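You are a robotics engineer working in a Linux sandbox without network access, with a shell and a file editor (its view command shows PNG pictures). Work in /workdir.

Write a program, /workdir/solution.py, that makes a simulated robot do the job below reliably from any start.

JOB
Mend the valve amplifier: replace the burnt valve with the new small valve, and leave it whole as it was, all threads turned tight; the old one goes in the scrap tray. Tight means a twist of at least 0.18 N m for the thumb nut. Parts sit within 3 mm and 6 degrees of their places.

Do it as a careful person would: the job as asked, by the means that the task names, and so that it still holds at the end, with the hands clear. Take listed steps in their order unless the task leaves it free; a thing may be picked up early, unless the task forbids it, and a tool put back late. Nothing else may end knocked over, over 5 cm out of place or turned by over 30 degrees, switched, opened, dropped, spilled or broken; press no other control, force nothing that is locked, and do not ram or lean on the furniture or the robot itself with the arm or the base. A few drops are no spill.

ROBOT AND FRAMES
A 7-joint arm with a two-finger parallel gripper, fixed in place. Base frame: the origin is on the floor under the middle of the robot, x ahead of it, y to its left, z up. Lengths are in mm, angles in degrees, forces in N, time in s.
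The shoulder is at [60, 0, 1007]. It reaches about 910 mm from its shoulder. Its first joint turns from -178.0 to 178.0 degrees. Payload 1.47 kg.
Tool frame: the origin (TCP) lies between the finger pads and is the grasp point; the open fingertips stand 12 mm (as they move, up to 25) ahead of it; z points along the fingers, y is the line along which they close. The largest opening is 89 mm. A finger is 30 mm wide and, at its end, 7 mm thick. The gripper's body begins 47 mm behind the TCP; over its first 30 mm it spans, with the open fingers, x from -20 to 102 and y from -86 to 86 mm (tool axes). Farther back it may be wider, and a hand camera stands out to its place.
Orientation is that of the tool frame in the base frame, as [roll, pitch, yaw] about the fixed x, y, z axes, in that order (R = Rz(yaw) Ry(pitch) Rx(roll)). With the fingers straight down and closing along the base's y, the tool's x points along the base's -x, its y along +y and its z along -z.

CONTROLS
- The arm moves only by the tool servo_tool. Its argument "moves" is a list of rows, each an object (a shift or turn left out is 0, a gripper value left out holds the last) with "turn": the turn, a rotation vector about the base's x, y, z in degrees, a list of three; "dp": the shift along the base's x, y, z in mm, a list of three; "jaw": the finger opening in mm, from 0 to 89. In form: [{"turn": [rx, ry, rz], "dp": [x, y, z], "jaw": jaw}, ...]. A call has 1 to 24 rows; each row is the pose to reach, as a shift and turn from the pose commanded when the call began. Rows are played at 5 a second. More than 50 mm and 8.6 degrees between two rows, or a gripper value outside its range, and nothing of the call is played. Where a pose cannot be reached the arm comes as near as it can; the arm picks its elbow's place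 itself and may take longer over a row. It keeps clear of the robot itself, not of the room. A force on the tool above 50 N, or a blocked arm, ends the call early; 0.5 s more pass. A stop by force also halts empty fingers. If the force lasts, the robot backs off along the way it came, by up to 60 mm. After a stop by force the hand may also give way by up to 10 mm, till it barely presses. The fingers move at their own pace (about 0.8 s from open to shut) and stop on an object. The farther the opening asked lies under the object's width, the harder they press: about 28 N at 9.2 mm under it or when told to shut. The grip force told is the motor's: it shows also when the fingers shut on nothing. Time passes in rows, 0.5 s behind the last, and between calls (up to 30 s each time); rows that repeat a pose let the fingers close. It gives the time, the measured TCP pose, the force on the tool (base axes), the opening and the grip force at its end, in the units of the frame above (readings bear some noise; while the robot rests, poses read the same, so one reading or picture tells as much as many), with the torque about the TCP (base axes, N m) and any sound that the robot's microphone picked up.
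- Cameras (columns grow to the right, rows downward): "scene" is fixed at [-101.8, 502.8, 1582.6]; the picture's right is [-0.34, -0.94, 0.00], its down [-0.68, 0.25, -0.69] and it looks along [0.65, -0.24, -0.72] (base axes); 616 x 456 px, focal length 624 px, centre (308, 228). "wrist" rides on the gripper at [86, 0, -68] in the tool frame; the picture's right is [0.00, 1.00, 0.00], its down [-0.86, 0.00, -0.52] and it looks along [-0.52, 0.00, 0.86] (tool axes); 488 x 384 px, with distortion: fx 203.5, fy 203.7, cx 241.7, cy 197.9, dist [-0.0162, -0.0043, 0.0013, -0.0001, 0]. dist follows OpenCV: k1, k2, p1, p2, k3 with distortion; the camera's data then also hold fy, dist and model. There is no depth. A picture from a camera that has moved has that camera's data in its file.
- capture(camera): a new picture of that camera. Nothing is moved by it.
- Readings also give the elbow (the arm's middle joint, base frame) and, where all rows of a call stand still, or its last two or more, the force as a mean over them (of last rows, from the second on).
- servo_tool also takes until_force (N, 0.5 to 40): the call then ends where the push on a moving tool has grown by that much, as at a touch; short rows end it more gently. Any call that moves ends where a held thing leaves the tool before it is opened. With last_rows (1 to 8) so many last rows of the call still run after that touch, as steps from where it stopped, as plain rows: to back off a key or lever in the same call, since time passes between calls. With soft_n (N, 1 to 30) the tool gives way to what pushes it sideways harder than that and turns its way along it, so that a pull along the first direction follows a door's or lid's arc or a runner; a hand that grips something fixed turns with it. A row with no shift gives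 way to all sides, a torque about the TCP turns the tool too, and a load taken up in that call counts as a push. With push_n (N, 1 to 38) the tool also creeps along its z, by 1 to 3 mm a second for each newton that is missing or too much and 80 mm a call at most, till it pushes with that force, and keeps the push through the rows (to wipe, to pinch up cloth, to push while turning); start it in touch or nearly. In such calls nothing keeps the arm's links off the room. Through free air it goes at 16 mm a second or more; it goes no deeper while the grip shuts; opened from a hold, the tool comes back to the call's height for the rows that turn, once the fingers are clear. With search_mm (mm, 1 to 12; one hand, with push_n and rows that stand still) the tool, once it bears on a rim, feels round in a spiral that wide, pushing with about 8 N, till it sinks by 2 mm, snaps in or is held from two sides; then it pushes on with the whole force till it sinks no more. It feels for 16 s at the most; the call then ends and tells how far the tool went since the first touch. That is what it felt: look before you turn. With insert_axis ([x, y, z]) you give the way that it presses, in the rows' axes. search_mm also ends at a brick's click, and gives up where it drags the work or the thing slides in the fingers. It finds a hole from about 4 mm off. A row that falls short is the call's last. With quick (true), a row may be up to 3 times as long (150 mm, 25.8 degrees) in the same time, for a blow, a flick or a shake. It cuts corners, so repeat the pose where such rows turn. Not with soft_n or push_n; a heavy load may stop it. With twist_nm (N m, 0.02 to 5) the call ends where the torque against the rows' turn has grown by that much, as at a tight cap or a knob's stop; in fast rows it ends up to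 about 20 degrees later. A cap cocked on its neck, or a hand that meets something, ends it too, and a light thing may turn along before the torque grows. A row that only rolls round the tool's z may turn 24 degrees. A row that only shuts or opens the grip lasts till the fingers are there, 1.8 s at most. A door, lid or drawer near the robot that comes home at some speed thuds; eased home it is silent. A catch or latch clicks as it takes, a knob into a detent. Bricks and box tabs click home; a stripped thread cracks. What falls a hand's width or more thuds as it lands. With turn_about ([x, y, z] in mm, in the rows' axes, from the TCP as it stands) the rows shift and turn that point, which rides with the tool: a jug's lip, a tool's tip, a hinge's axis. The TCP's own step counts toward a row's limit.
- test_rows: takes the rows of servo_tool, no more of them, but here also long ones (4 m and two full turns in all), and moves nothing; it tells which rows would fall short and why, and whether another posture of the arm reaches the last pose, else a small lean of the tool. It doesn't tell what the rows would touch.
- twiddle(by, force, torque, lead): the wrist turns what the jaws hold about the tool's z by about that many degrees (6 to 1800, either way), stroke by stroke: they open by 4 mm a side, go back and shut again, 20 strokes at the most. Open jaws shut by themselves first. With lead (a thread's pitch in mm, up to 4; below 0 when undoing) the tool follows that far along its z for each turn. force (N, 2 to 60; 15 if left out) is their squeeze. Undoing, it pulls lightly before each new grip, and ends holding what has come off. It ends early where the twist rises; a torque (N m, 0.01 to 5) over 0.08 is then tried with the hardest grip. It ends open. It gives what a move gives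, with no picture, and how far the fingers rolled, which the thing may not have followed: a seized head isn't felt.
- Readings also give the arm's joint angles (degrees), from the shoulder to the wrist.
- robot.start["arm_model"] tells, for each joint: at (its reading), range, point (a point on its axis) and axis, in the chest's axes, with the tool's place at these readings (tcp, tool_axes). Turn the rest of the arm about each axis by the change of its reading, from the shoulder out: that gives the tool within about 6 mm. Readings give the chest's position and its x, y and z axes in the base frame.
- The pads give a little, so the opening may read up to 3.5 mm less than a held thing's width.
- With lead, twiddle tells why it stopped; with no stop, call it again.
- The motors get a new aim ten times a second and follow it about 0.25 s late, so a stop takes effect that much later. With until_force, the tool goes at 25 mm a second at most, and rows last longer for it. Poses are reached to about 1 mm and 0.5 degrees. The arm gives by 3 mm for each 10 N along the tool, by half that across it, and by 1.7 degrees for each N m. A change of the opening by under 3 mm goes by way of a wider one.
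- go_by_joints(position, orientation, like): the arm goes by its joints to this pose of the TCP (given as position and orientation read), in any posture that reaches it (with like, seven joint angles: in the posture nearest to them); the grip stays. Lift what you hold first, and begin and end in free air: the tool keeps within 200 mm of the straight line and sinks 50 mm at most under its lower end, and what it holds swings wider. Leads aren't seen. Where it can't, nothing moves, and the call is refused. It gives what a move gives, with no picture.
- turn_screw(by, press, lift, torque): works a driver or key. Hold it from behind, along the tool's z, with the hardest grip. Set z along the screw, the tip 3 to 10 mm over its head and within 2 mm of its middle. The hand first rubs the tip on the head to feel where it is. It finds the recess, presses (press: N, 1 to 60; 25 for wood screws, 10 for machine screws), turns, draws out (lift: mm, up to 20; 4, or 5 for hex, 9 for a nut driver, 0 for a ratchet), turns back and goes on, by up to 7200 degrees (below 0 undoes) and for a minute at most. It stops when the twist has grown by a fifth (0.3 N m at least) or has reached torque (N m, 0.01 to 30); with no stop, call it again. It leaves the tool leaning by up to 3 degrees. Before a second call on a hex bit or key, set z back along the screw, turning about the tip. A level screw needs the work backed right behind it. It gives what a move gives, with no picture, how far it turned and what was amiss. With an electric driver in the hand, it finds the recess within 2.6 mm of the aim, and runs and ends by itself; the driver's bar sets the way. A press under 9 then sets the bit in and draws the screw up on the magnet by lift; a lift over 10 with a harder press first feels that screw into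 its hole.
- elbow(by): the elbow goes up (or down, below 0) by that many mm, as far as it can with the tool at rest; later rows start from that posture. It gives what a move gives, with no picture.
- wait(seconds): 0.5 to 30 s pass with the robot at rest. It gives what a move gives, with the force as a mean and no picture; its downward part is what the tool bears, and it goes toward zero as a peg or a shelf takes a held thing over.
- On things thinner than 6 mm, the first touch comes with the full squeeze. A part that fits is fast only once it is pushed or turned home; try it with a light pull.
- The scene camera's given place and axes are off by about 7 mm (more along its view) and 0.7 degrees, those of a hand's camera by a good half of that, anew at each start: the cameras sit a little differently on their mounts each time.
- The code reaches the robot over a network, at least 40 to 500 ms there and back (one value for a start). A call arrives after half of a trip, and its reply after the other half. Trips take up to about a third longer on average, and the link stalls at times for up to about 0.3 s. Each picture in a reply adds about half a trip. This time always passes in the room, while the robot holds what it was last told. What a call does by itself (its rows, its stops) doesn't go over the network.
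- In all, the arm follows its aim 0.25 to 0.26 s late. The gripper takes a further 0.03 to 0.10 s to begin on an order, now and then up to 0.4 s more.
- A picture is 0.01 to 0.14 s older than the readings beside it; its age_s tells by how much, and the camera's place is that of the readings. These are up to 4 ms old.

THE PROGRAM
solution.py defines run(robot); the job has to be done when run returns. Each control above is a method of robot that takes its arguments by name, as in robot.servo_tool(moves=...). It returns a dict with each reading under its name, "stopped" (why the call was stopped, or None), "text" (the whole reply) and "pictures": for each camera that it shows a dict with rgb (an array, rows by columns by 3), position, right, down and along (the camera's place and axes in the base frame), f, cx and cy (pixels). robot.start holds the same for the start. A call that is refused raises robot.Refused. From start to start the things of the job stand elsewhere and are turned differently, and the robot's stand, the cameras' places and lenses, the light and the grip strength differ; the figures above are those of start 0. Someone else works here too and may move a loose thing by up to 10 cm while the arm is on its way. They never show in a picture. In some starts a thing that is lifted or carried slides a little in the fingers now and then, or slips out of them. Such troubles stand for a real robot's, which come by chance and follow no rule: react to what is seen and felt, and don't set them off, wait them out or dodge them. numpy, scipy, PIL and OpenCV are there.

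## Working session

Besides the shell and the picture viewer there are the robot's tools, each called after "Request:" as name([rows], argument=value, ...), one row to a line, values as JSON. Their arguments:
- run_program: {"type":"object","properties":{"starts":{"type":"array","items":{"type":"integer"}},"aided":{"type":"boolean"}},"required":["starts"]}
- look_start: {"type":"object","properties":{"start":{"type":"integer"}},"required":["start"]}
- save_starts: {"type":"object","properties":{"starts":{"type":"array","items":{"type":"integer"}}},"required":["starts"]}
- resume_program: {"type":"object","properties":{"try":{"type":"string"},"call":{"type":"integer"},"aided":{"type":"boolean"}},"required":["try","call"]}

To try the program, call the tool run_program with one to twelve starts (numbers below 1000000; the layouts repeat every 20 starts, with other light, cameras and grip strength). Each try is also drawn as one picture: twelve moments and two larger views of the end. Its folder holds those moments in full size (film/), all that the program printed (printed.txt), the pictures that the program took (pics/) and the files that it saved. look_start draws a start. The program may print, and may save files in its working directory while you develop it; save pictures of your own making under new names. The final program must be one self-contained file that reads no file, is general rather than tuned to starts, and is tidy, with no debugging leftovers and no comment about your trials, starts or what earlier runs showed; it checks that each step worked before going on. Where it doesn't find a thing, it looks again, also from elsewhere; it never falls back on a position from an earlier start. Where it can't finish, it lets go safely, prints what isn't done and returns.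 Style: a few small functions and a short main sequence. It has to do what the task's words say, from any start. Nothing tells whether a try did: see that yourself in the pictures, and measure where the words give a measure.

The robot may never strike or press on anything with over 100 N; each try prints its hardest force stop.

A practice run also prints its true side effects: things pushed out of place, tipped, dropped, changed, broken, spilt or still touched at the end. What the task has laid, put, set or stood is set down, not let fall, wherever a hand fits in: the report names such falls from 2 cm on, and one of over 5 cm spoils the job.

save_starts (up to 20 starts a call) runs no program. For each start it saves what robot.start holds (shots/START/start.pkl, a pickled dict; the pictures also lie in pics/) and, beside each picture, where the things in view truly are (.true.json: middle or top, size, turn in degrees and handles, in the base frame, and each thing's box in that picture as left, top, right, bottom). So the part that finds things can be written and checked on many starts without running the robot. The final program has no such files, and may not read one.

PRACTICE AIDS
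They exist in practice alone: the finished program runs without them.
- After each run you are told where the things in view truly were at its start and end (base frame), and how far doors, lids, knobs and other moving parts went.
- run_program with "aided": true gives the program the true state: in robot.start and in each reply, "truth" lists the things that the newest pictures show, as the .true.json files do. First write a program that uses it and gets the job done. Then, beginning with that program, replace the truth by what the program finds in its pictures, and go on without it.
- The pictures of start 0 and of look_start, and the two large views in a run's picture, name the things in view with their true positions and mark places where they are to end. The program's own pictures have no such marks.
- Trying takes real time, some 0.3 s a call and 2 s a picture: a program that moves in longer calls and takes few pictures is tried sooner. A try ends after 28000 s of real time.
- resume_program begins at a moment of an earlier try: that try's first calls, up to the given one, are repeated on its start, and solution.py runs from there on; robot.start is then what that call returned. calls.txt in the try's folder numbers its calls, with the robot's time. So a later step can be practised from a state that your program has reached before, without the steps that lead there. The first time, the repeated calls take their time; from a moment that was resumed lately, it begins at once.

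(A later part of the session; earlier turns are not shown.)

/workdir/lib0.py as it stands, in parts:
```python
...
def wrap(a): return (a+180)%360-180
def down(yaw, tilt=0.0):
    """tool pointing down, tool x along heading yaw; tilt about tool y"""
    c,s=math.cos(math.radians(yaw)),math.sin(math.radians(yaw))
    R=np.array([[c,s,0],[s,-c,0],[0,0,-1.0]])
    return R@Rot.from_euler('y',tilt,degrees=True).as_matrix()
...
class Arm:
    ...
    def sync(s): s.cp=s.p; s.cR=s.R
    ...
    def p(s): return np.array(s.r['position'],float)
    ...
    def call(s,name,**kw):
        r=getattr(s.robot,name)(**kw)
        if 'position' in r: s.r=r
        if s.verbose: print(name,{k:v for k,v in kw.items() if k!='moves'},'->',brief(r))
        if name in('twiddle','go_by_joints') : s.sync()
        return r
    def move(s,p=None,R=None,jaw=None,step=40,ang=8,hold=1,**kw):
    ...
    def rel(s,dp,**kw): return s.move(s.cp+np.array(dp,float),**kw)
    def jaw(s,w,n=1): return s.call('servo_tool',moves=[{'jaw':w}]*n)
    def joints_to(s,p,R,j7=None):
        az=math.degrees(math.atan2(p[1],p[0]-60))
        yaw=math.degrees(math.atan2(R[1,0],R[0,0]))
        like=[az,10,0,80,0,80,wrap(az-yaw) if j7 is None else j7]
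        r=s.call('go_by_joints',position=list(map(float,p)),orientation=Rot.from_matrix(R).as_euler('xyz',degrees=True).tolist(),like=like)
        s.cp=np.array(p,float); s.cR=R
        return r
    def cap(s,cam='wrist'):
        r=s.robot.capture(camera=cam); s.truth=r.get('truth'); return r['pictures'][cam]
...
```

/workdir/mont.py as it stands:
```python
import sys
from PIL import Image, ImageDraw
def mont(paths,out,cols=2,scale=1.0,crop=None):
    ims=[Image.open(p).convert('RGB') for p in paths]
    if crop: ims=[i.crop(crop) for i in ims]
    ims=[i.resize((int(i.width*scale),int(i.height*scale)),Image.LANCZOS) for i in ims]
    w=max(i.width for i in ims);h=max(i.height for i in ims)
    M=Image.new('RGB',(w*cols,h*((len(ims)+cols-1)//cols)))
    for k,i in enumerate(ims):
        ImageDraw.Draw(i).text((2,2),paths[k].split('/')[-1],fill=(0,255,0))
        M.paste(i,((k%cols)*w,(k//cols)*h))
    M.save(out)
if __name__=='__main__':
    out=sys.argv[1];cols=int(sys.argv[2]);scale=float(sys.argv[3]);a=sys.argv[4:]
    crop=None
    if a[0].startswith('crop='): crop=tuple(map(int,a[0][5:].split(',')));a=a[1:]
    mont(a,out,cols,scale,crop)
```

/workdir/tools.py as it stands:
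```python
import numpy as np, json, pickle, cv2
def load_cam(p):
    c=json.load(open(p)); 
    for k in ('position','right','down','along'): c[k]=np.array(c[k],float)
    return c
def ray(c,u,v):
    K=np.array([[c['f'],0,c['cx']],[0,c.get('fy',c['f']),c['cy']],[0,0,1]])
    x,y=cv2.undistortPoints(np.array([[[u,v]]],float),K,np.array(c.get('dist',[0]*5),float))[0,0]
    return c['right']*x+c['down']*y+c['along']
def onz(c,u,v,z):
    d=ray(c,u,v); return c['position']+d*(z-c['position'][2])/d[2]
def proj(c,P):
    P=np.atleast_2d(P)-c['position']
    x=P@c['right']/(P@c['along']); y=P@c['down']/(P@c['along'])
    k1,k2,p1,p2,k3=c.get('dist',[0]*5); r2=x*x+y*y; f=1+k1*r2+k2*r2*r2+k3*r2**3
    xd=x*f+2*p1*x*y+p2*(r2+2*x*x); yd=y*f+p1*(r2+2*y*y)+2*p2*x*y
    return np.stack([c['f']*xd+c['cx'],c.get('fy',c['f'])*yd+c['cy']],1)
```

```bash
cd /workdir; cat runs/006_start0/calls.txt | tail -8; ls runs/006_start0/pics; python3 mont.py view/a.png 2 3 crop=120,170,380,340 $(ls runs/006_start0/pics/*wrist.png | tail -2)
```

```text
39 69.1 s capture
40 133.4 s twiddle
41 133.6 s capture
42 135.5 s wait
43 208.2 s twiddle
44 208.5 s capture
45 281.5 s twiddle
46 281.8 s capture
058_wrist.json
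058_wrist.png
061_wrist.json
061_wrist.png
```

View /workdir/view/a.png

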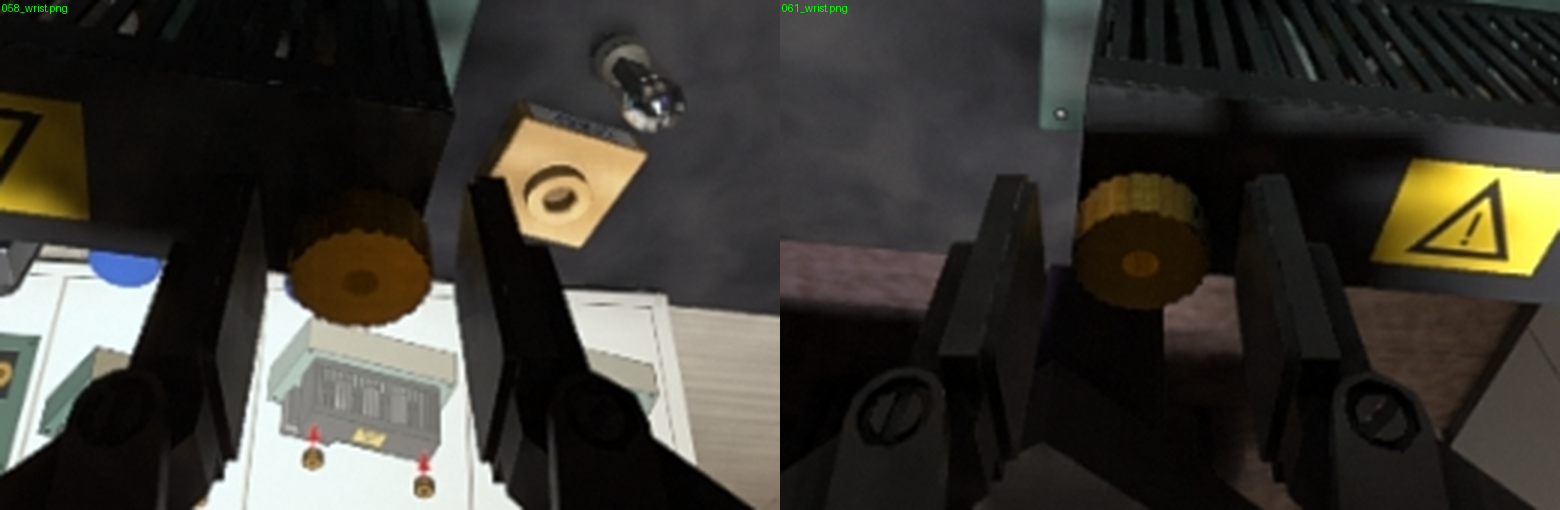

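```bash
cd /workdir; cat lib0.py > solution.py; cat >> solution.py <<'EOF'
def nuts(a):
    a.cap(); print([(t['centre'],t['yaw'],t['tilt']) for t in a.truth if 'nut' in t['name']])
def run(robot):
    a=Arm(robot)
    a.move([432.3,434.8,906],down(44))
    a.jaw(18,2)
    a.call('wait',seconds=0.5)
    for k in range(5):
        r=a.rel([0,0,2],step=1,until_force=6,hold=2)
        nuts(a)
        if r['stopped']: break
    if not r['stopped']:
        a.rel([0,0,20]); nuts(a); a.call('wait',seconds=1)
EOF
```

```text
(no output)
```

Request:
resume_program(try="runs/006_start0", call=46, aided=true)

```text
start 0: the program crashed; ended at 241 s after 1 calls; force stops 0; side effects: va nut a is still touched; picture: runs/007_start0/film.png
truly, at the start (base frame, mm): valve amplifier middle [506.0, 400.0, 819.0], turned -46.0 degrees; valve cage middle [485.0, 380.0, 838.0], turned -46.0 degrees; tall valve middle [485.0, 380.0, 838.0], turned -46.0 degrees; tall valve middle [513.0, 352.0, 838.0], turned -46.0 degrees; small valve middle [365.0, 520.0, 777.0], turned -57.0 degrees; shield can middle [458.0, 409.0, 833.0], turned -46.0 degrees; thumb nut middle [432.0, 435.0, 884.0], turned -46.0 degrees; thumb nut middle [538.0, 326.0, 884.0], turned -46.0 degrees; scrap top [749.0, 307.0, 754.0], turned -53.0 degrees
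truly, at the end (base frame, mm): valve amplifier middle [506.0, 400.0, 819.0], turned -46.0 degrees; valve cage middle [485.0, 380.0, 838.0], turned -46.0 degrees; small valve middle [365.0, 520.0, 777.0], turned -57.0 degrees; shield can middle [458.0, 409.0, 833.0], turned -46.0 degrees; thumb nut middle [432.0, 434.0, 894.0], turned -6.0 degrees; thumb nut middle [538.0, 326.0, 884.0], turned -46.0 degrees; scrap top [749.0, 307.0, 754.0], turned -53.0 degrees; valve holder middle [416.0, 560.0, 762.0], turned -54.0 degrees; amplifier leaflet middle [625.0, 611.0, 883.0], turned -40.0 degrees; scrap tray middle [749.0, 307.0, 764.0], turned -53.0 degrees
  move to [432.3 434.8 906. ] jaw None
servo_tool {} -> t: 241.0 | position: [432.7, 434.0, 912.2] | orientation: [179.5, 0.8, -95.2] | wrist_force: [0.5, 1.3, -0.2] | ft_torque: [0.15, 0.05, 0.03] | gripper_width: 26.0 | finger_force: 27.8 | joint angles: [-3.9, 84.7, 107.3, 91.6, -83.6, 106.3, -175.3] | out of reach, approached as far as the arm can: row 5 (row 5: joint 7 at its end (1 is at the shoulder); short by 0.0 mm and 8.0 degrees)
Traceback (most recent call last):
  File "solution.py", line 81, in run
    a.move([432.3,434.8,906],down(44))
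    ~~~~~~^^^^^^^^^^^^^^^^^^^^^^^^^^^^
  File "solution.py", line 60, in move
    if not kw: raise Fail('move')
               ^^^^^^^^^^^^^^^^^^
<run_path>.Fail: move
```

```bash
cd /workdir; cat runs/007_start0/calls.txt | tail -8; ls runs/007_start0/pics
```

```text
40 133.4 s twiddle
41 133.6 s capture
42 135.5 s wait
43 208.2 s twiddle
44 208.4 s capture
45 238.9 s twiddle
46 239.0 s capture
47 241.0 s servo_tool
062_wrist.json
062_wrist.png
```

```bash
cd /workdir; cat lib0.py > solution.py; cat >> solution.py <<'EOF'
def show(a,*names):
    a.cap(); print([(t['name'],t['centre'],t['yaw'],t['tilt']) for t in a.truth if any(n in t['name'] for n in names)])
def roll_rows(a0,a1,z0,z1,jaw):
    n=max(1,int(math.ceil(abs(a1-a0)/23.9)))
    return [{'turn':[0,0,a0+(a1-a0)*i/n],'dp':[0,0,z0+(z1-z0)*i/n],'jaw':jaw} for i in range(1,n+1)]
def run(robot):
    a=Arm(robot)
    a.joints_to([400,400,1050],down(45))
    a.move([433.5,434,960],down(-75),jaw=40)
    a.move([433.5,434,903],step=15)
    r=a.call('servo_tool',moves=[{'jaw':20}]*4,soft_n=1); a.sync()
    a.jaw(34)
    a.call('servo_tool',moves=roll_rows(0,90,0,0,34)+[{'turn':[0,0,90]}])
    r=a.call('servo_tool',moves=[{'jaw':20}]*4,soft_n=1); a.sync()
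    a.jaw(34)
    a.call('servo_tool',moves=roll_rows(0,-90,0,0,34)+[{'turn':[0,0,-90]}])
    r=a.call('servo_tool',moves=[{'jaw':20}]*4,soft_n=1); a.sync()
    for k in range(8):
        a.jaw(16)
        a.call('servo_tool',moves=roll_rows(0,238,0,238/360,16))
        a.call('servo_tool',moves=[{'jaw':32}]+roll_rows(0,-238,0,0,32))
        if k in(0,7): show(a,'nut','valve amp')
EOF
```

```text
(no output)
```

Request:
run_program(starts=[0], aided=true)

```text
start 0: the program ran to its end; ended at 81 s after 36 calls; force stops 0; side effects: none; picture: runs/008_start0/film.png
truly, at the start (base frame, mm): valve amplifier middle [506.0, 400.0, 819.0], turned -46.0 degrees; valve cage middle [485.0, 380.0, 838.0], turned -46.0 degrees; tall valve middle [485.0, 380.0, 838.0], turned -46.0 degrees; tall valve middle [513.0, 352.0, 838.0], turned -46.0 degrees; small valve middle [365.0, 520.0, 777.0], turned -57.0 degrees; shield can middle [458.0, 409.0, 833.0], turned -46.0 degrees; thumb nut middle [432.0, 435.0, 884.0], turned -46.0 degrees; thumb nut middle [538.0, 326.0, 884.0], turned -46.0 degrees; scrap top [749.0, 307.0, 754.0], turned -53.0 degrees
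truly, at the end (base frame, mm): valve amplifier middle [506.0, 400.0, 819.0], turned -46.0 degrees; valve cage middle [485.0, 380.0, 838.0], turned -46.0 degrees; small valve middle [365.0, 520.0, 777.0], turned -57.0 degrees; thumb nut middle [432.0, 435.0, 889.0], turned 60.0 degrees; thumb nut middle [539.0, 326.0, 884.0], turned -46.0 degrees; valve holder middle [416.0, 560.0, 762.0], turned -54.0 degrees; amplifier leaflet middle [625.0, 611.0, 883.0], turned -40.0 degrees; scrap tray middle [749.0, 307.0, 764.0], turned -53.0 degrees
-0.3, 0.3] | mean force: [0.26, -0.11, 0.17] | ft_torque: [0.0, -0.02, 0.01] | gripper_width: 25.7 | finger_force: 24.4 | joint angles: [53.9, 22.5, -5.3, 97.5, 2.4, 60.1, 122.9]
servo_tool {} -> t: 62.1 | position: [431.4, 435.1, 907.8] | orientation: [179.9, -0.2, 163.4] | wrist_force: [-1.6, 3.0, -2.0] | ft_torque: [0.01, -0.06, 0.0] | gripper_width: 25.7 | finger_force: 24.5 | joint angles: [25.1, 25.0, 28.9, 97.2, -13.2, 61.2, -105.3]
servo_tool {} -> t: 65.5 | position: [432.2, 433.7, 907.6] | orientation: [-180.0, 0.0, -75.2] | wrist_force: [0.2, 0.3, -0.1] | ft_torque: [-0.03, 0.03, 0.01] | gripper_width: 31.6 | finger_force: 0.1 | joint angles: [56.2, 22.6, -8.0, 97.5, 3.6, 60.1, 122.2]
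servo_tool {} -> t: 66.8 | position: [432.5, 433.6, 907.6] | orientation: [-180.0, 0.0, -75.0] | wrist_force: [0.5, 0.6, -0.4] | mean force: [0.42, 0.41, -0.09] | ft_torque: [-0.02, -0.01, 0.03] | gripper_width: 25.6 | finger_force: 24.9 | joint angles: [56.2, 22.6, -8.0, 97.5, 3.5, 60.1, 122.1]
servo_tool {} -> t: 69.6 | position: [431.5, 434.9, 908.1] | orientation: [179.8, -0.3, 163.3] | wrist_force: [-1.5, 3.2, -0.1] | ft_torque: [0.0, -0.01, -0.01] | gripper_width: 24.9 | finger_force: 24.8 | joint angles: [24.8, 25.0, 29.2, 97.2, -13.2, 61.2, -105.3]
servo_tool {} -> t: 72.8 | position: [432.3, 433.8, 909.2] | orientation: [179.9, 0.1, -75.1] | wrist_force: [-0.5, 0.8, -0.7] | ft_torque: [-0.01, 0.0, 0.01] | gripper_width: 32.1 | finger_force: 0.1 | joint angles: [56.0, 22.5, -7.8, 97.3, 3.6, 60.4, 122.1]
servo_tool {} -> t: 74.3 | position: [432.7, 433.4, 909.1] | orientation: [179.8, 0.1, -74.8] | wrist_force: [0.6, -0.4, -0.1] | mean force: [-0.14, -0.3, 0.14] | ft_torque: [0.02, 0.01, -0.01] | gripper_width: 25.3 | finger_force: 22.6 | joint angles: [55.8, 22.5, -7.7, 97.2, 3.6, 60.5, 121.8]
servo_tool {} -> t: 77.1 | position: [431.2, 434.9, 909.8] | orientation: [179.8, -0.2, 163.3] | wrist_force: [-2.1, 3.9, 0.3] | ft_torque: [-0.1, 0.05, -0.01] | gripper_width: 25.3 | finger_force: 22.3 | joint angles: [24.6, 24.9, 29.4, 97.2, -13.3, 61.3, -105.1]
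servo_tool {} -> t: 80.3 | position: [432.7, 434.0, 909.5] | orientation: [-179.9, 0.0, -75.2] | wrist_force: [0.0, 0.2, 0.2] | ft_torque: [-0.01, 0.01, -0.01] | gripper_width: 31.3 | finger_force: 0.0 | joint angles: [55.3, 22.5, -7.0, 97.2, 3.0, 60.4, 122.6]
[('valve amplifier', [506.0, 400.0, 819.0], -46.0, 0), ('thumb nut', [432.0, 435.0, 889.0], 60.0, 0), ('thumb nut', [539.0, 326.0, 884.0], -46.0, 0)]
```

```bash
cd /workdir; cat > pp.sh <<'EOF'
#!/bin/bash
d=$(ls -d runs/* | tail -1); [ -n "$1" ] && d=$(ls -d runs/$1*)
echo $d
sed -e 's/position:/p/; s/orientation:/o/; s/wrist_force:/F/; s/ft_torque:/T/; s/gripper_width:/w/; s/finger_force:/g/; s/joint angles:/J/; s/mean force:/mF/; s/servo_tool/sv/; s/, / /g; s/ | / /g' $d/printed.txt
EOF
chmod +x pp.sh; ./pp.sh
```

```text
runs/008_start0
go_by_joints {'position': [400.0 400.0 1050.0] 'orientation': [180.0 0.0 45.0] 'like': [49.635463426902646 10 0 80 0 80 4.635463426902646]} -> t: 3.7 p [399.9 400.0 1049.5] o [179.9 -0.1 45.0] F [0.1 -0.1 -0.2] T [0.0 0.0 0.0] w 88.8 g 0.0 J [50.2 8.9 -0.5 92.5 -0.1 78.4 4.6]
  move to [433.5 434.  960. ] jaw 40
sv {} -> t: 7.9 p [434.7 433.9 959.7] o [179.7 0.0 -75.1] F [-0.6 0.9 0.6] T [0.02 0.02 0.0] w 39.5 g 0.2 J [57.3 20.7 -9.8 91.5 3.9 68.3 121.8]
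  move to [433.5 434.  903. ] jaw None
sv {} -> t: 9.7 p [433.1 434.6 902.6] o [179.7 0.0 -75.1] F [-0.2 -1.6 -0.5] T [0.0 0.0 0.01] w 39.5 g 0.2 J [57.1 23.4 -9.2 97.2 4.4 60.0 121.5]
sv {'soft_n': 1} -> t: 11.7 p [432.6 434.5 902.9] o [179.6 0.0 -75.0] F [0.1 0.4 0.3] mF [-0.57 0.02 -0.02] T [-0.02 0.03 0.02] w 25.8 g 15.5 J [57.1 23.2 -9.2 97.3 4.4 60.1 121.5]
sv {} -> t: 12.9 p [433.0 433.9 903.4] o [-179.9 -0.3 -75.0] F [0.8 0.3 0.5] mF [-0.31 0.13 -0.5] T [-0.02 0.01 0.0] w 33.9 g 0.0 J [57.4 23.0 -9.3 97.6 3.9 59.8 121.8]
sv {} -> t: 14.7 p [433.3 433.8 903.5] o [179.8 0.1 15.1] F [0.5 -0.1 0.9] T [-0.01 -0.01 0.0] w 33.9 g 0.1 J [45.3 22.9 4.7 97.5 -2.3 59.9 35.7]
sv {'soft_n': 1} -> t: 16.5 p [432.7 435.0 903.4] o [179.9 0.1 15.0] F [-2.4 1.2 0.6] mF [-1.42 1.47 0.11] T [0.03 0.01 0.02] w 26.0 g 14.3 J [45.4 23.1 4.7 97.3 -2.2 59.9 35.8]
sv {} -> t: 17.7 p [433.1 434.8 903.5] o [179.8 0.1 15.1] F [0.0 -0.1 0.0] mF [-0.36 0.31 0.06] T [0.0 0.02 -0.01] w 34.0 g 0.1 J [45.3 23.1 4.7 97.3 -2.2 59.9 35.8]
sv {} -> t: 19.5 p [433.4 434.7 904.2] o [-179.9 0.0 -74.9] F [-0.1 -0.1 -0.5] T [-0.02 0.05 0.0] w 34.0 g 0.0 J [56.0 23.0 -7.7 97.5 3.4 59.7 122.1]
sv {'soft_n': 1} -> t: 21.3 p [432.6 434.6 903.9] o [-179.9 -0.1 -74.8] F [-0.4 0.1 0.5] mF [-1.08 -0.42 0.05] T [-0.02 0.03 0.03] w 26.0 g 14.4 J [56.0 22.9 -7.7 97.6 3.3 59.7 122.1]
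sv {} -> t: 22.3 p [432.6 434.6 903.9] o [-179.9 -0.1 -74.8] F [-0.3 0.0 -0.2] mF [0.11 -0.21 -0.16] T [0.0 -0.01 0.04] w 26.0 g 27.6 J [56.0 22.9 -7.7 97.6 3.3 59.7 122.1]
sv {} -> t: 25.1 p [432.2 434.8 904.6] o [-180.0 -0.2 163.2] F [1.7 2.4 -0.5] T [-0.03 0.01 0.0] w 26.0 g 26.9 J [24.3 25.6 29.8 97.1 -14.0 61.1 -104.6]
sv {} -> t: 28.4 p [433.1 433.8 904.7] o [179.9 0.1 -75.3] F [0.0 -0.5 -0.6] T [0.05 -0.04 0.0] w 32.2 g 0.2 J [55.6 22.8 -7.4 97.5 3.5 59.9 122.3]
[('valve amplifier' [506.0 400.0 819.0] -46.0 0) ('thumb nut' [432.0 435.0 885.0] -168.0 0) ('thumb nut' [539.0 326.0 884.0] -46.0 0)]
sv {} -> t: 30.3 p [432.5 434.3 904.9] o [179.9 0.1 -75.1] F [0.8 0.2 0.0] mF [0.3 0.4 0.01] T [0.0 -0.03 0.02] w 26.0 g 25.2 J [55.6 22.8 -7.3 97.5 3.4 59.9 122.2]
sv {} -> t: 33.2 p [432.2 434.8 905.5] o [179.9 -0.2 163.6] F [0.4 3.3 -0.4] T [-0.07 0.04 -0.03] w 26.0 g 24.9 J [24.0 25.5 30.1 97.2 -14.0 61.1 -105.1]
sv {} -> t: 36.4 p [433.4 433.4 904.5] o [179.8 -0.1 -75.3] F [-0.1 -0.1 0.2] T [-0.03 -0.03 -0.03] w 32.0 g 0.1 J [55.2 22.9 -7.0 97.4 3.2 60.1 122.5]
sv {} -> t: 37.6 p [433.0 433.6 904.5] o [179.8 -0.2 -75.0] F [-0.6 -0.1 -0.2] mF [-0.22 -0.31 -0.06] T [0.0 0.01 -0.02] w 26.0 g 24.6 J [55.2 22.9 -6.9 97.3 3.1 60.2 122.3]
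sv {} -> t: 40.5 p [430.9 435.3 905.0] o [179.8 -0.1 163.4] F [-1.8 3.7 -0.2] T [-0.02 0.03 -0.07] w 26.0 g 24.8 J [26.1 24.8 27.6 97.6 -12.8 60.6 -105.6]
sv {} -> t: 43.7 p [432.9 434.0 906.3] o [-179.9 0.1 -75.4] F [0.1 0.6 1.1] T [0.01 0.02 0.0] w 31.3 g 0.0 J [54.7 22.6 -6.3 97.7 2.9 59.8 122.9]
sv {} -> t: 44.9 p [432.8 433.9 906.4] o [-180.0 0.1 -75.2] F [-1.0 0.4 -0.1] mF [-0.41 0.1 0.28] T [0.0 0.04 -0.02] w 26.0 g 25.0 J [54.6 22.5 -6.2 97.7 2.9 59.9 122.6]
sv {} -> t: 47.6 p [431.4 435.1 907.1] o [-180.0 -0.2 163.2] F [-2.5 0.1 2.2] T [0.0 0.03 -0.02] w 25.4 g 25.5 J [25.8 25.1 28.1 97.0 -13.0 61.3 -105.2]
sv {} -> t: 50.8 p [432.4 435.0 906.7] o [-179.9 0.2 -75.0] F [0.5 0.2 -0.5] T [-0.01 0.0 -0.03] w 32.2 g 0.1 J [54.3 22.6 -5.8 97.6 2.7 59.8 122.6]
sv {} -> t: 52.0 p [432.4 434.7 906.6] o [180.0 0.2 -74.8] F [0.1 0.4 1.4] mF [-0.33 -0.19 0.05] T [-0.02 0.01 -0.01] w 25.3 g 24.3 J [54.2 22.6 -5.7 97.5 2.7 59.9 122.4]
sv {} -> t: 54.8 p [432.5 434.7 907.2] o [179.9 -0.1 163.4] F [1.2 3.4 0.1] T [-0.02 0.03 0.0] w 25.3 g 24.2 J [25.3 25.0 28.6 97.2 -13.2 61.1 -105.4]
sv {} -> t: 58.0 p [432.8 434.2 906.6] o [179.9 0.1 -75.3] F [1.4 -0.2 0.9] T [0.01 -0.03 0.03] w 31.6 g 0.1 J [53.9 22.6 -5.4 97.4 2.5 60.1 123.0]
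sv {} -> t: 59.2 p [432.9 433.8 907.1] o [-180.0 0.1 -75.2] F [0.3 -0.3 0.3] mF [0.26 -0.11 0.17] T [0.0 -0.02 0.01] w 25.7 g 24.4 J [53.9 22.5 -5.3 97.5 2.4 60.1 122.9]
sv {} -> t: 62.1 p [431.4 435.1 907.8] o [179.9 -0.2 163.4] F [-1.6 3.0 -2.0] T [0.01 -0.06 0.0] w 25.7 g 24.5 J [25.1 25.0 28.9 97.2 -13.2 61.2 -105.3]
sv {} -> t: 65.5 p [432.2 433.7 907.6] o [-180.0 0.0 -75.2] F [0.2 0.3 -0.1] T [-0.03 0.03 0.01] w 31.6 g 0.1 J [56.2 22.6 -8.0 97.5 3.6 60.1 122.2]
sv {} -> t: 66.8 p [432.5 433.6 907.6] o [-180.0 0.0 -75.0] F [0.5 0.6 -0.4] mF [0.42 0.41 -0.09] T [-0.02 -0.01 0.03] w 25.6 g 24.9 J [56.2 22.6 -8.0 97.5 3.5 60.1 122.1]
sv {} -> t: 69.6 p [431.5 434.9 908.1] o [179.8 -0.3 163.3] F [-1.5 3.2 -0.1] T [0.0 -0.01 -0.01] w 24.9 g 24.8 J [24.8 25.0 29.2 97.2 -13.2 61.2 -105.3]
sv {} -> t: 72.8 p [432.3 433.8 909.2] o [179.9 0.1 -75.1] F [-0.5 0.8 -0.7] T [-0.01 0.0 0.01] w 32.1 g 0.1 J [56.0 22.5 -7.8 97.3 3.6 60.4 122.1]
sv {} -> t: 74.3 p [432.7 433.4 909.1] o [179.8 0.1 -74.8] F [0.6 -0.4 -0.1] mF [-0.14 -0.3 0.14] T [0.02 0.01 -0.01] w 25.3 g 22.6 J [55.8 22.5 -7.7 97.2 3.6 60.5 121.8]
sv {} -> t: 77.1 p [431.2 434.9 909.8] o [179.8 -0.2 163.3] F [-2.1 3.9 0.3] T [-0.1 0.05 -0.01] w 25.3 g 22.3 J [24.6 24.9 29.4 97.2 -13.3 61.3 -105.1]
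sv {} -> t: 80.3 p [432.7 434.0 909.5] o [-179.9 0.0 -75.2] F [0.0 0.2 0.2] T [-0.01 0.01 -0.01] w 31.3 g 0.0 J [55.3 22.5 -7.0 97.2 3.0 60.4 122.6]
[('valve amplifier' [506.0 400.0 819.0] -46.0 0) ('thumb nut' [432.0 435.0 889.0] 60.0 0) ('thumb nut' [539.0 326.0 884.0] -46.0 0)]
```

```bash
cd /workdir; cat >> lib0.py <<'EOF'
def show(a,*names):
    a.cap(); print([(t['name'],t.get('centre'),t.get('yaw'),t.get('tilt')) for t in a.truth if any(n in t['name'] for n in names)])
def roll_rows(a0,a1,z0,z1,jaw):
    n=max(1,int(math.ceil(abs(a1-a0)/23.9)))
    return [{'turn':[0,0,a0+(a1-a0)*i/n],'dp':[0,0,z0+(z1-z0)*i/n],'jaw':jaw} for i in range(1,n+1)]
EOF
cat lib0.py > solution.py; cat >> solution.py <<'EOF'
def run(robot):
    a=Arm(robot)
    a.move([432.3,434.7,907],down(-75))
    tot=1904
    free=False
    for s in range(3):
        a.jaw(16)
        for k in range(5):
            a.call('servo_tool',moves=roll_rows(0,47.6,0,47.6/360,16)); tot+=47.6
            r=a.call('servo_tool',moves=[{'dp':[0,0,2]}]*3)
            print('TOTAL',tot,r['mean force'] if 'mean force' in r else r['wrist_force'])
            if r['wrist_force'][2]>-2.5:
                free=True;break
            a.call('servo_tool',moves=[{'dp':[0,0,-2]}])
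        if free: break
        a.call('servo_tool',moves=[{'jaw':32}]+roll_rows(0,-238,0,0,32))
    show(a,'nut')
    a.sync()
    for k in range(4):
        a.rel([0,0,3],step=1,until_force=6,hold=3); 
    show(a,'nut')
EOF
```

```text
(no output)
```

Request:
resume_program(try="runs/008_start0", call=36, aided=true)

```text
start 0: the program ran to its end; ended at 120 s after 27 calls; force stops 0; side effects: va nut a is still touched; picture: runs/009_start0/film.png
truly, at the start (base frame, mm): valve amplifier middle [506.0, 400.0, 819.0], turned -46.0 degrees; valve cage middle [485.0, 380.0, 838.0], turned -46.0 degrees; tall valve middle [485.0, 380.0, 838.0], turned -46.0 degrees; tall valve middle [513.0, 352.0, 838.0], turned -46.0 degrees; small valve middle [365.0, 520.0, 777.0], turned -57.0 degrees; shield can middle [458.0, 409.0, 833.0], turned -46.0 degrees; thumb nut middle [432.0, 435.0, 884.0], turned -46.0 degrees; thumb nut middle [538.0, 326.0, 884.0], turned -46.0 degrees; scrap top [749.0, 307.0, 754.0], turned -53.0 degrees
truly, at the end (base frame, mm): valve amplifier middle [505.0, 400.0, 819.0], turned -46.0 degrees; valve cage middle [485.0, 380.0, 838.0], turned -46.0 degrees; small valve middle [365.0, 520.0, 777.0], turned -57.0 degrees; thumb nut middle [432.0, 435.0, 904.0], turned -16.0 degrees; thumb nut middle [538.0, 326.0, 884.0], turned -46.0 degrees; valve holder middle [416.0, 560.0, 762.0], turned -54.0 degrees; amplifier leaflet middle [625.0, 611.0, 883.0], turned -40.0 degrees; scrap tray middle [749.0, 307.0, 764.0], turned -53.0 degrees
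 {} -> t: 108.7 | position: [432.2, 434.8, 907.9] | orientation: [-179.9, -0.3, -74.8] | wrist_force: [-0.3, -1.3, 1.1] | mean force: [-0.45, -0.29, 0.05] | ft_torque: [-0.02, 0.06, -0.03] | gripper_width: 25.1 | finger_force: 22.6 | joint angles: [55.5, 22.7, -7.0, 97.2, 2.8, 60.4, 122.5]
servo_tool {} -> t: 110.0 | position: [432.5, 434.8, 908.0] | orientation: [-179.9, -0.4, -27.3] | wrist_force: [1.1, 0.2, 0.0] | ft_torque: [0.0, 0.02, -0.01] | gripper_width: 25.1 | finger_force: 22.4 | joint angles: [49.3, 22.4, 0.3, 97.4, -0.5, 60.0, 77.1]
servo_tool {} -> t: 111.3 | position: [431.8, 435.0, 909.8] | orientation: [-179.9, -0.4, -27.3] | wrist_force: [0.4, -0.6, -0.9] | mean force: [0.53, -0.02, -0.29] | ft_torque: [0.0, 0.0, -0.01] | gripper_width: 25.1 | finger_force: 22.6 | joint angles: [49.4, 22.2, 0.3, 97.4, -0.5, 60.2, 77.2]
TOTAL 2189.5999999999995 [0.53, -0.02, -0.29]
[('thumb nut', [432.0, 435.0, 892.0], -16.0, 0), ('thumb nut', [538.0, 326.0, 884.0], -46.0, 0)]
  move to [431.8 435.  912.8] jaw None
servo_tool {'until_force': 6} -> t: 113.7 | position: [431.8, 434.7, 913.7] | orientation: [-179.9, -0.4, -27.4] | wrist_force: [0.0, 0.3, -1.1] | mean force: [0.04, -0.22, -0.37] | ft_torque: [-0.01, -0.01, 0.05] | gripper_width: 25.1 | finger_force: 21.7 | joint angles: [49.4, 22.0, 0.3, 97.1, -0.5, 60.7, 77.2]
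  move to [431.8 435.  915.8] jaw None
servo_tool {'until_force': 6} -> t: 115.7 | position: [432.1, 435.7, 916.4] | orientation: [-179.9, -0.4, -27.4] | wrist_force: [-0.2, 0.2, -0.2] | mean force: [0.3, -0.03, -0.22] | ft_torque: [0.04, 0.0, 0.0] | gripper_width: 25.1 | finger_force: 22.6 | joint angles: [49.4, 22.0, 0.3, 96.7, -0.5, 61.2, 77.2]
  move to [431.8 435.  918.8] jaw None
servo_tool {'until_force': 6} -> t: 117.7 | position: [431.5, 434.5, 919.0] | orientation: [-179.9, -0.4, -27.4] | wrist_force: [0.5, 0.4, -0.9] | mean force: [-0.36, 0.02, -0.53] | ft_torque: [0.02, -0.02, 0.01] | gripper_width: 25.1 | finger_force: 23.0 | joint angles: [49.3, 21.7, 0.3, 96.7, -0.5, 61.5, 77.2]
  move to [431.8 435.  921.8] jaw None
servo_tool {'until_force': 6} -> t: 119.7 | position: [432.1, 435.6, 922.2] | orientation: [-179.9, -0.4, -27.3] | wrist_force: [-0.1, -0.6, -1.5] | mean force: [-0.3, 0.2, -0.45] | ft_torque: [-0.02, -0.02, 0.02] | gripper_width: 25.1 | finger_force: 22.5 | joint angles: [49.3, 21.7, 0.3, 96.1, -0.5, 62.1, 77.2]
[('thumb nut', [432.0, 435.0, 904.0], -16.0, 0), ('thumb nut', [538.0, 326.0, 884.0], -46.0, 0)]
```

```bash
cd /workdir; ./pp.sh | sed 's/J \[[^]]*\]//'
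```

```text
runs/009_start0
  move to [432.3 434.7 907. ] jaw None
sv {} -> t: 84.5 p [432.1 434.4 907.7] o [-179.8 -0.1 -75.0] F [1.4 0.3 0.5] T [0.02 -0.05 0.03] w 31.6 g 0.0 
sv {} -> t: 85.9 p [432.6 434.5 907.8] o [-179.7 -0.1 -75.0] F [2.6 0.0 0.2] mF [1.65 -0.14 0.2] T [0.02 -0.04 0.04] w 25.2 g 24.4 
sv {} -> t: 87.1 p [432.5 434.5 907.8] o [-179.7 -0.2 -26.9] F [1.0 -3.5 0.4] T [0.06 0.0 -0.04] w 25.2 g 24.9 
sv {} -> t: 88.5 p [432.5 434.5 907.8] o [-179.7 -0.3 -26.9] F [2.2 -0.7 -2.5] mF [1.74 -1.43 -2.76] T [0.16 -0.08 -0.01] w 25.2 g 23.7 
TOTAL 1951.6 [1.74 -1.43 -2.76]
sv {} -> t: 89.5 p [432.5 434.5 907.8] o [-179.7 -0.3 -26.9] F [1.2 -2.6 0.2] T [0.09 -0.05 -0.04] w 25.2 g 24.3 
sv {} -> t: 90.7 p [432.5 434.8 907.9] o [-179.8 -0.4 20.5] F [2.8 -1.0 -0.4] T [0.07 0.01 0.01] w 25.2 g 24.2 
sv {} -> t: 92.1 p [432.5 434.8 907.9] o [-179.8 -0.4 20.5] F [1.2 -0.1 -3.2] mF [2.68 0.6 -2.66] T [0.06 -0.03 0.02] w 25.2 g 24.4 
TOTAL 1999.1999999999998 [2.68 0.6 -2.66]
sv {} -> t: 93.1 p [432.5 434.8 907.9] o [-179.8 -0.4 20.3] F [1.2 -0.8 0.0] T [0.03 0.0 0.04] w 25.2 g 25.1 
sv {} -> t: 94.3 p [432.4 434.9 908.1] o [-179.8 -0.4 67.9] F [0.6 0.1 0.4] T [0.0 0.03 0.0] w 25.2 g 24.3 
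sv {} -> t: 95.7 p [432.4 434.9 908.1] o [-179.8 -0.4 67.8] F [1.1 0.8 -4.8] mF [0.8 0.92 -3.47] T [0.03 -0.02 0.02] w 25.2 g 24.4 
TOTAL 2046.7999999999997 [0.8 0.92 -3.47]
sv {} -> t: 96.7 p [432.4 434.9 908.1] o [-179.8 -0.4 67.8] F [-1.4 -0.4 0.0] T [-0.02 0.01 0.04] w 25.2 g 24.8 
sv {} -> t: 97.9 p [432.2 435.0 908.2] o [-179.8 -0.3 115.5] F [2.1 -0.5 -0.4] T [-0.02 0.01 0.02] w 25.2 g 24.3 
sv {} -> t: 99.3 p [432.2 435.0 908.2] o [-179.9 -0.3 115.4] F [2.9 0.3 -3.2] mF [3.26 0.66 -3.24] T [0.0 -0.04 0.0] w 25.2 g 24.9 
TOTAL 2094.3999999999996 [3.26 0.66 -3.24]
sv {} -> t: 100.2 p [432.2 435.0 908.2] o [-179.9 -0.3 115.4] F [3.2 -1.0 0.0] T [-0.01 -0.01 0.0] w 25.2 g 24.2 
sv {} -> t: 101.5 p [432.1 434.9 908.3] o [-179.8 -0.3 163.2] F [1.4 -0.6 0.3] T [-0.01 -0.03 -0.05] w 25.2 g 24.0 
sv {} -> t: 103.0 p [432.2 434.8 908.3] o [-179.8 -0.3 163.1] F [1.0 0.4 -5.4] mF [1.54 0.74 -4.21] T [0.05 -0.05 0.04] w 25.2 g 24.6 
TOTAL 2141.9999999999995 [1.54 0.74 -4.21]
sv {} -> t: 104.0 p [432.2 434.8 908.2] o [-179.8 -0.3 163.1] F [-0.1 -1.3 0.1] T [-0.04 0.04 0.03] w 25.2 g 23.6 
sv {} -> t: 107.5 p [432.7 434.9 908.0] o [-179.8 -0.2 -74.9] F [0.2 -0.1 0.2] T [-0.01 0.03 0.0] w 32.4 g 0.1 
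sv {} -> t: 108.7 p [432.2 434.8 907.9] o [-179.9 -0.3 -74.8] F [-0.3 -1.3 1.1] mF [-0.45 -0.29 0.05] T [-0.02 0.06 -0.03] w 25.1 g 22.6 
sv {} -> t: 110.0 p [432.5 434.8 908.0] o [-179.9 -0.4 -27.3] F [1.1 0.2 0.0] T [0.0 0.02 -0.01] w 25.1 g 22.4 
sv {} -> t: 111.3 p [431.8 435.0 909.8] o [-179.9 -0.4 -27.3] F [0.4 -0.6 -0.9] mF [0.53 -0.02 -0.29] T [0.0 0.0 -0.01] w 25.1 g 22.6 
TOTAL 2189.5999999999995 [0.53 -0.02 -0.29]
[('thumb nut' [432.0 435.0 892.0] -16.0 0) ('thumb nut' [538.0 326.0 884.0] -46.0 0)]
  move to [431.8 435.  912.8] jaw None
sv {'until_force': 6} -> t: 113.7 p [431.8 434.7 913.7] o [-179.9 -0.4 -27.4] F [0.0 0.3 -1.1] mF [0.04 -0.22 -0.37] T [-0.01 -0.01 0.05] w 25.1 g 21.7 
  move to [431.8 435.  915.8] jaw None
sv {'until_force': 6} -> t: 115.7 p [432.1 435.7 916.4] o [-179.9 -0.4 -27.4] F [-0.2 0.2 -0.2] mF [0.3 -0.03 -0.22] T [0.04 0.0 0.0] w 25.1 g 22.6 
  move to [431.8 435.  918.8] jaw None
sv {'until_force': 6} -> t: 117.7 p [431.5 434.5 919.0] o [-179.9 -0.4 -27.4] F [0.5 0.4 -0.9] mF [-0.36 0.02 -0.53] T [0.02 -0.02 0.01] w 25.1 g 23.0 
  move to [431.8 435.  921.8] jaw None
sv {'until_force': 6} -> t: 119.7 p [432.1 435.6 922.2] o [-179.9 -0.4 -27.3] F [-0.1 -0.6 -1.5] mF [-0.3 0.2 -0.45] T [-0.02 -0.02 0.02] w 25.1 g 22.5 
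[('thumb nut' [432.0 435.0 904.0] -16.0 0) ('thumb nut' [538.0 326.0 884.0] -46.0 0)]
```

```bash
cd /workdir; cat >> tools.py <<'EOF'
def ortho(c,img,z,x0,x1,y0,y1,res,origin=(0,0),yaw=0):
    xs=np.arange(x0,x1,res); ys=np.arange(y1,y0,-res)
    X,Y=np.meshgrid(xs,ys); a=np.radians(yaw)
    P=np.stack([origin[0]+X*np.cos(a)-Y*np.sin(a),origin[1]+X*np.sin(a)+Y*np.cos(a),np.full_like(X,z,dtype=float)],-1).reshape(-1,3)
    uv=proj(c,P).astype(np.float32)
    uv[((P-c['position'])@c['along'])<10]=-100
    uv=uv.reshape(X.shape+(2,))
    return cv2.remap(img,uv[...,0],uv[...,1],cv2.INTER_LINEAR)
def truth(s):
    out=[]
    for c in ('scene','wrist'): out+=json.load(open(f'shots/{s}/pics/000_{c}.true.json'))['things']
    return out
EOF
python3 - <<'EOF'
from tools import *
tiles=[]
for s in range(20):
    c=load_cam(f'shots/{s}/pics/000_scene.json'); im=cv2.imread(f'shots/{s}/pics/000_scene.png')
    im=(255*(im/255.)**0.7).astype(np.uint8)
    amp=[t for t in truth(s) if t['name']=='valve amplifier'][0]
    az=np.degrees(np.arctan2(amp['centre'][1],amp['centre'][0]))
    yaw={6:-135,10:-95,17:-90,18:-90}.get(s,-45)
    o=ortho(c,im,750,-550,550,150,900,2.8,(60,0),yaw)
    cv2.putText(o,str(s),(5,20),0,0.7,(0,255,0),2)
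    for r in (400,600,800): cv2.circle(o,(int(550/2.8),int(900/2.8)),int(r/2.8),(0,255,255),1)
    tiles.append(o)
M=np.vstack([np.hstack(tiles[i:i+4]) for i in range(0,20,4)])
cv2.imwrite('view/a.png',M)
EOF
```

```text
(no output)
```

View /workdir/view/a.png

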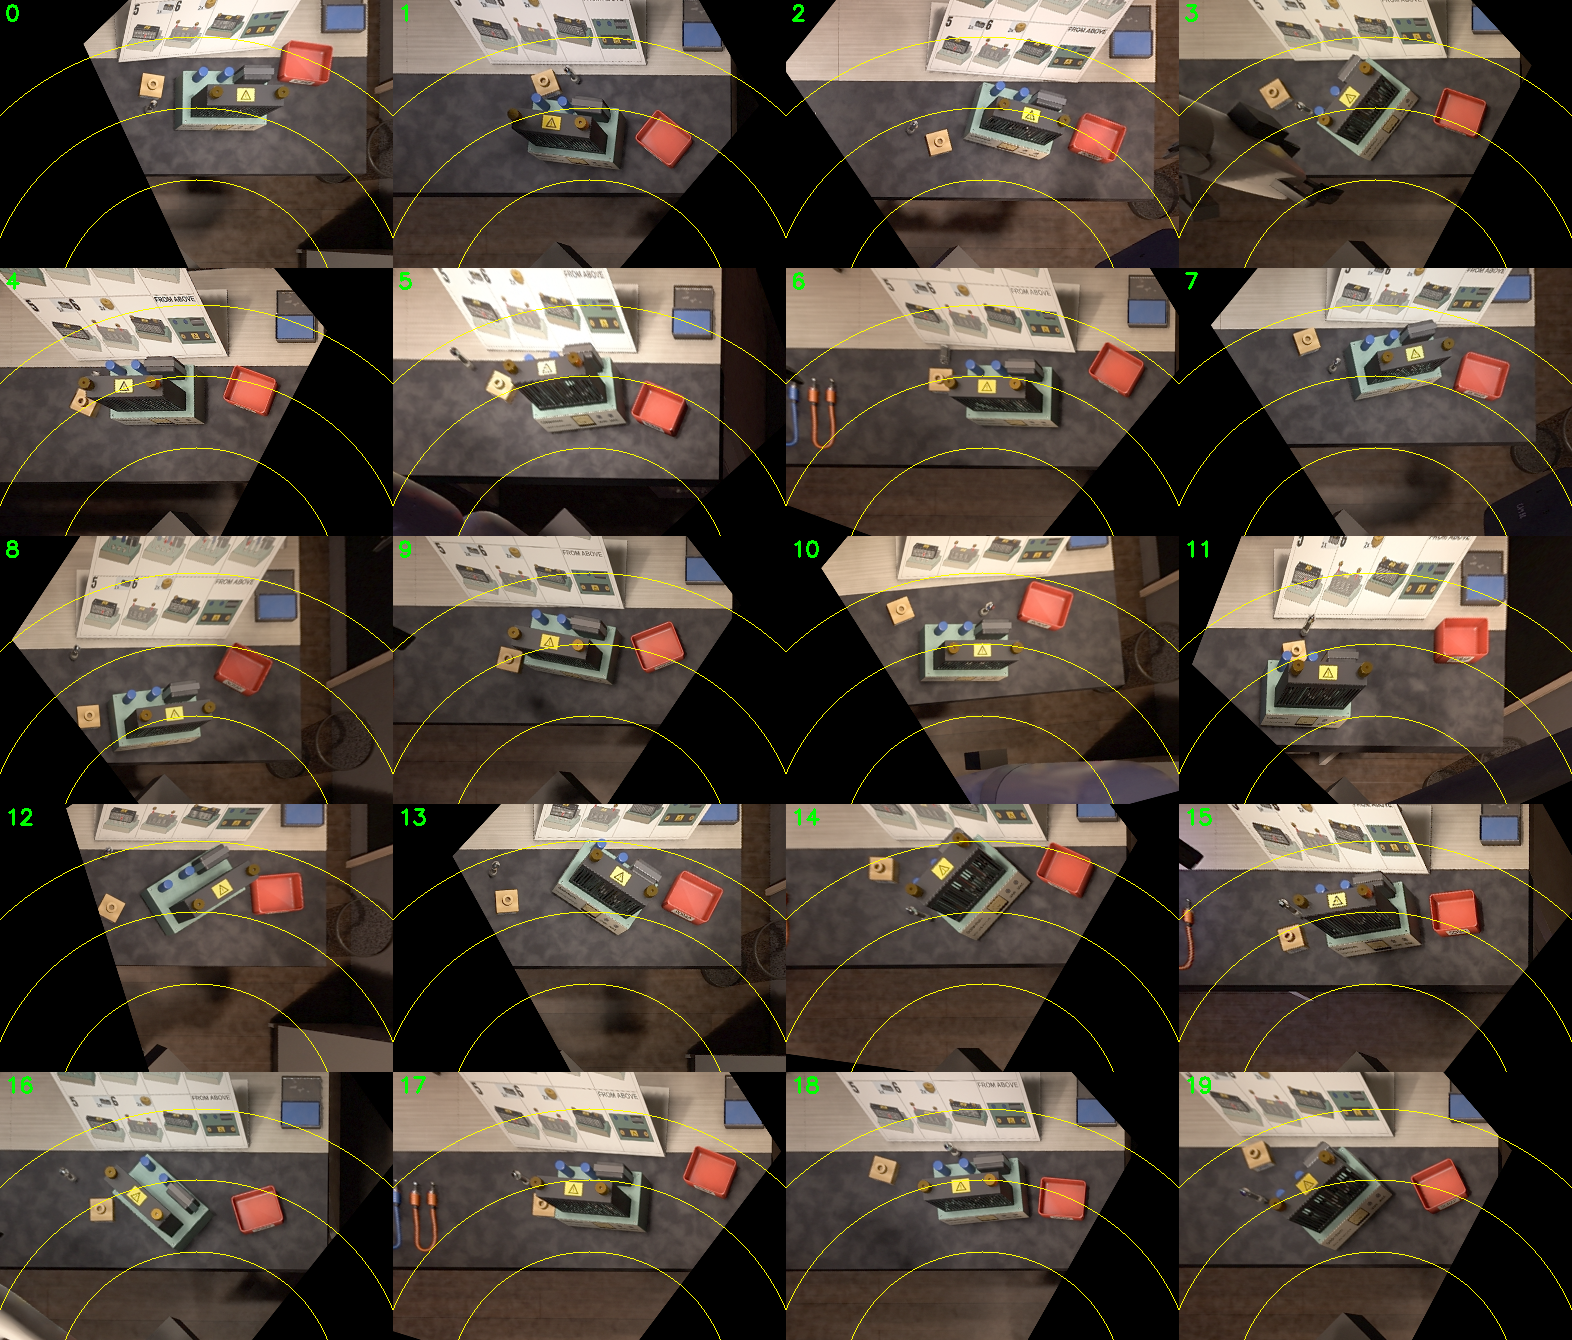

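```bash
cd /workdir; cat >> lib0.py <<'EOF'
def az_of(p): return math.degrees(math.atan2(p[1],p[0]-60))
def set_down(a,xy,z_expect,jaw,force=4):
    a.move([xy[0],xy[1],z_expect+6])
    r=a.move([xy[0],xy[1],z_expect-8],step=2,until_force=force)
    a.jaw(jaw)
    return r
def turn_to(a,p,yaw,jaw=None):
    """move, rolling through the side that keeps joint 7 in range"""
    cur=az_of(a.cp)+wrap(a.yaw-az_of(a.cp)); tgt=az_of(p)+wrap(yaw-az_of(p))
    if abs(tgt-cur)>150:
        a.move((a.cp+np.array(p))/2,down((cur+tgt)/2),jaw=jaw,hold=0)
    a.move(p,down(tgt),jaw=jaw)
def undo_nut(a,xy):
    y0=az_of(xy)-119
    turn_to(a,[xy[0],xy[1],950],y0,jaw=40)
    a.move([xy[0],xy[1],903],step=15)
    for k in range(9):
        a.call('servo_tool',moves=[{'jaw':16}]+roll_rows(0,238,0,238/360,16)+[{'jaw':32,'turn':[0,0,238],'dp':[0,0,238/360]}]+roll_rows(238,0,238/360,238/360,32))
    a.call('servo_tool',moves=[{'jaw':16}]+roll_rows(0,119,0,0.3,16))
    r=a.call('servo_tool',moves=[{'dp':[0,0,2]}]*3)
    a.sync()
    a.rel([0,0,30],step=10)
EOF
cat lib0.py > solution.py; cat >> solution.py <<'EOF'
def run(robot):
    a=Arm(robot)
    a.move([432,435,950]); a.move([484,240,950]); set_down(a,[484,240],776,40); a.rel([0,0,60]); show(a,'nut'); a.move([484,240,950])
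    undo_nut(a,[538.4,326])
    a.move([527,198,950]); set_down(a,[527,198],776,40); a.move([527,198,950])
    turn_to(a,[485.2,380.4,950],-46,jaw=70); a.cap()
    a.move([485.2,380.4,870]); a.cap()
    a.jaw(38,2); a.call('wait',seconds=0.5)
    a.rel([0,0,20],step=3,until_force=12)
    a.call('wait',seconds=0.5)
    a.move([485.2,380.4,975],step=15); show(a,'cage')
    a.move([375,357,975])
    set_down(a,[375,357],820,70); a.move([375,357,960]); show(a,'cage','valve','can')
    for yaw in (-46,44,134):
        turn_to(a,[457.5,409.2,900],yaw,jaw=89); show(a,'can')
    robot.capture(camera='scene')
EOF
```

```text
(no output)
```

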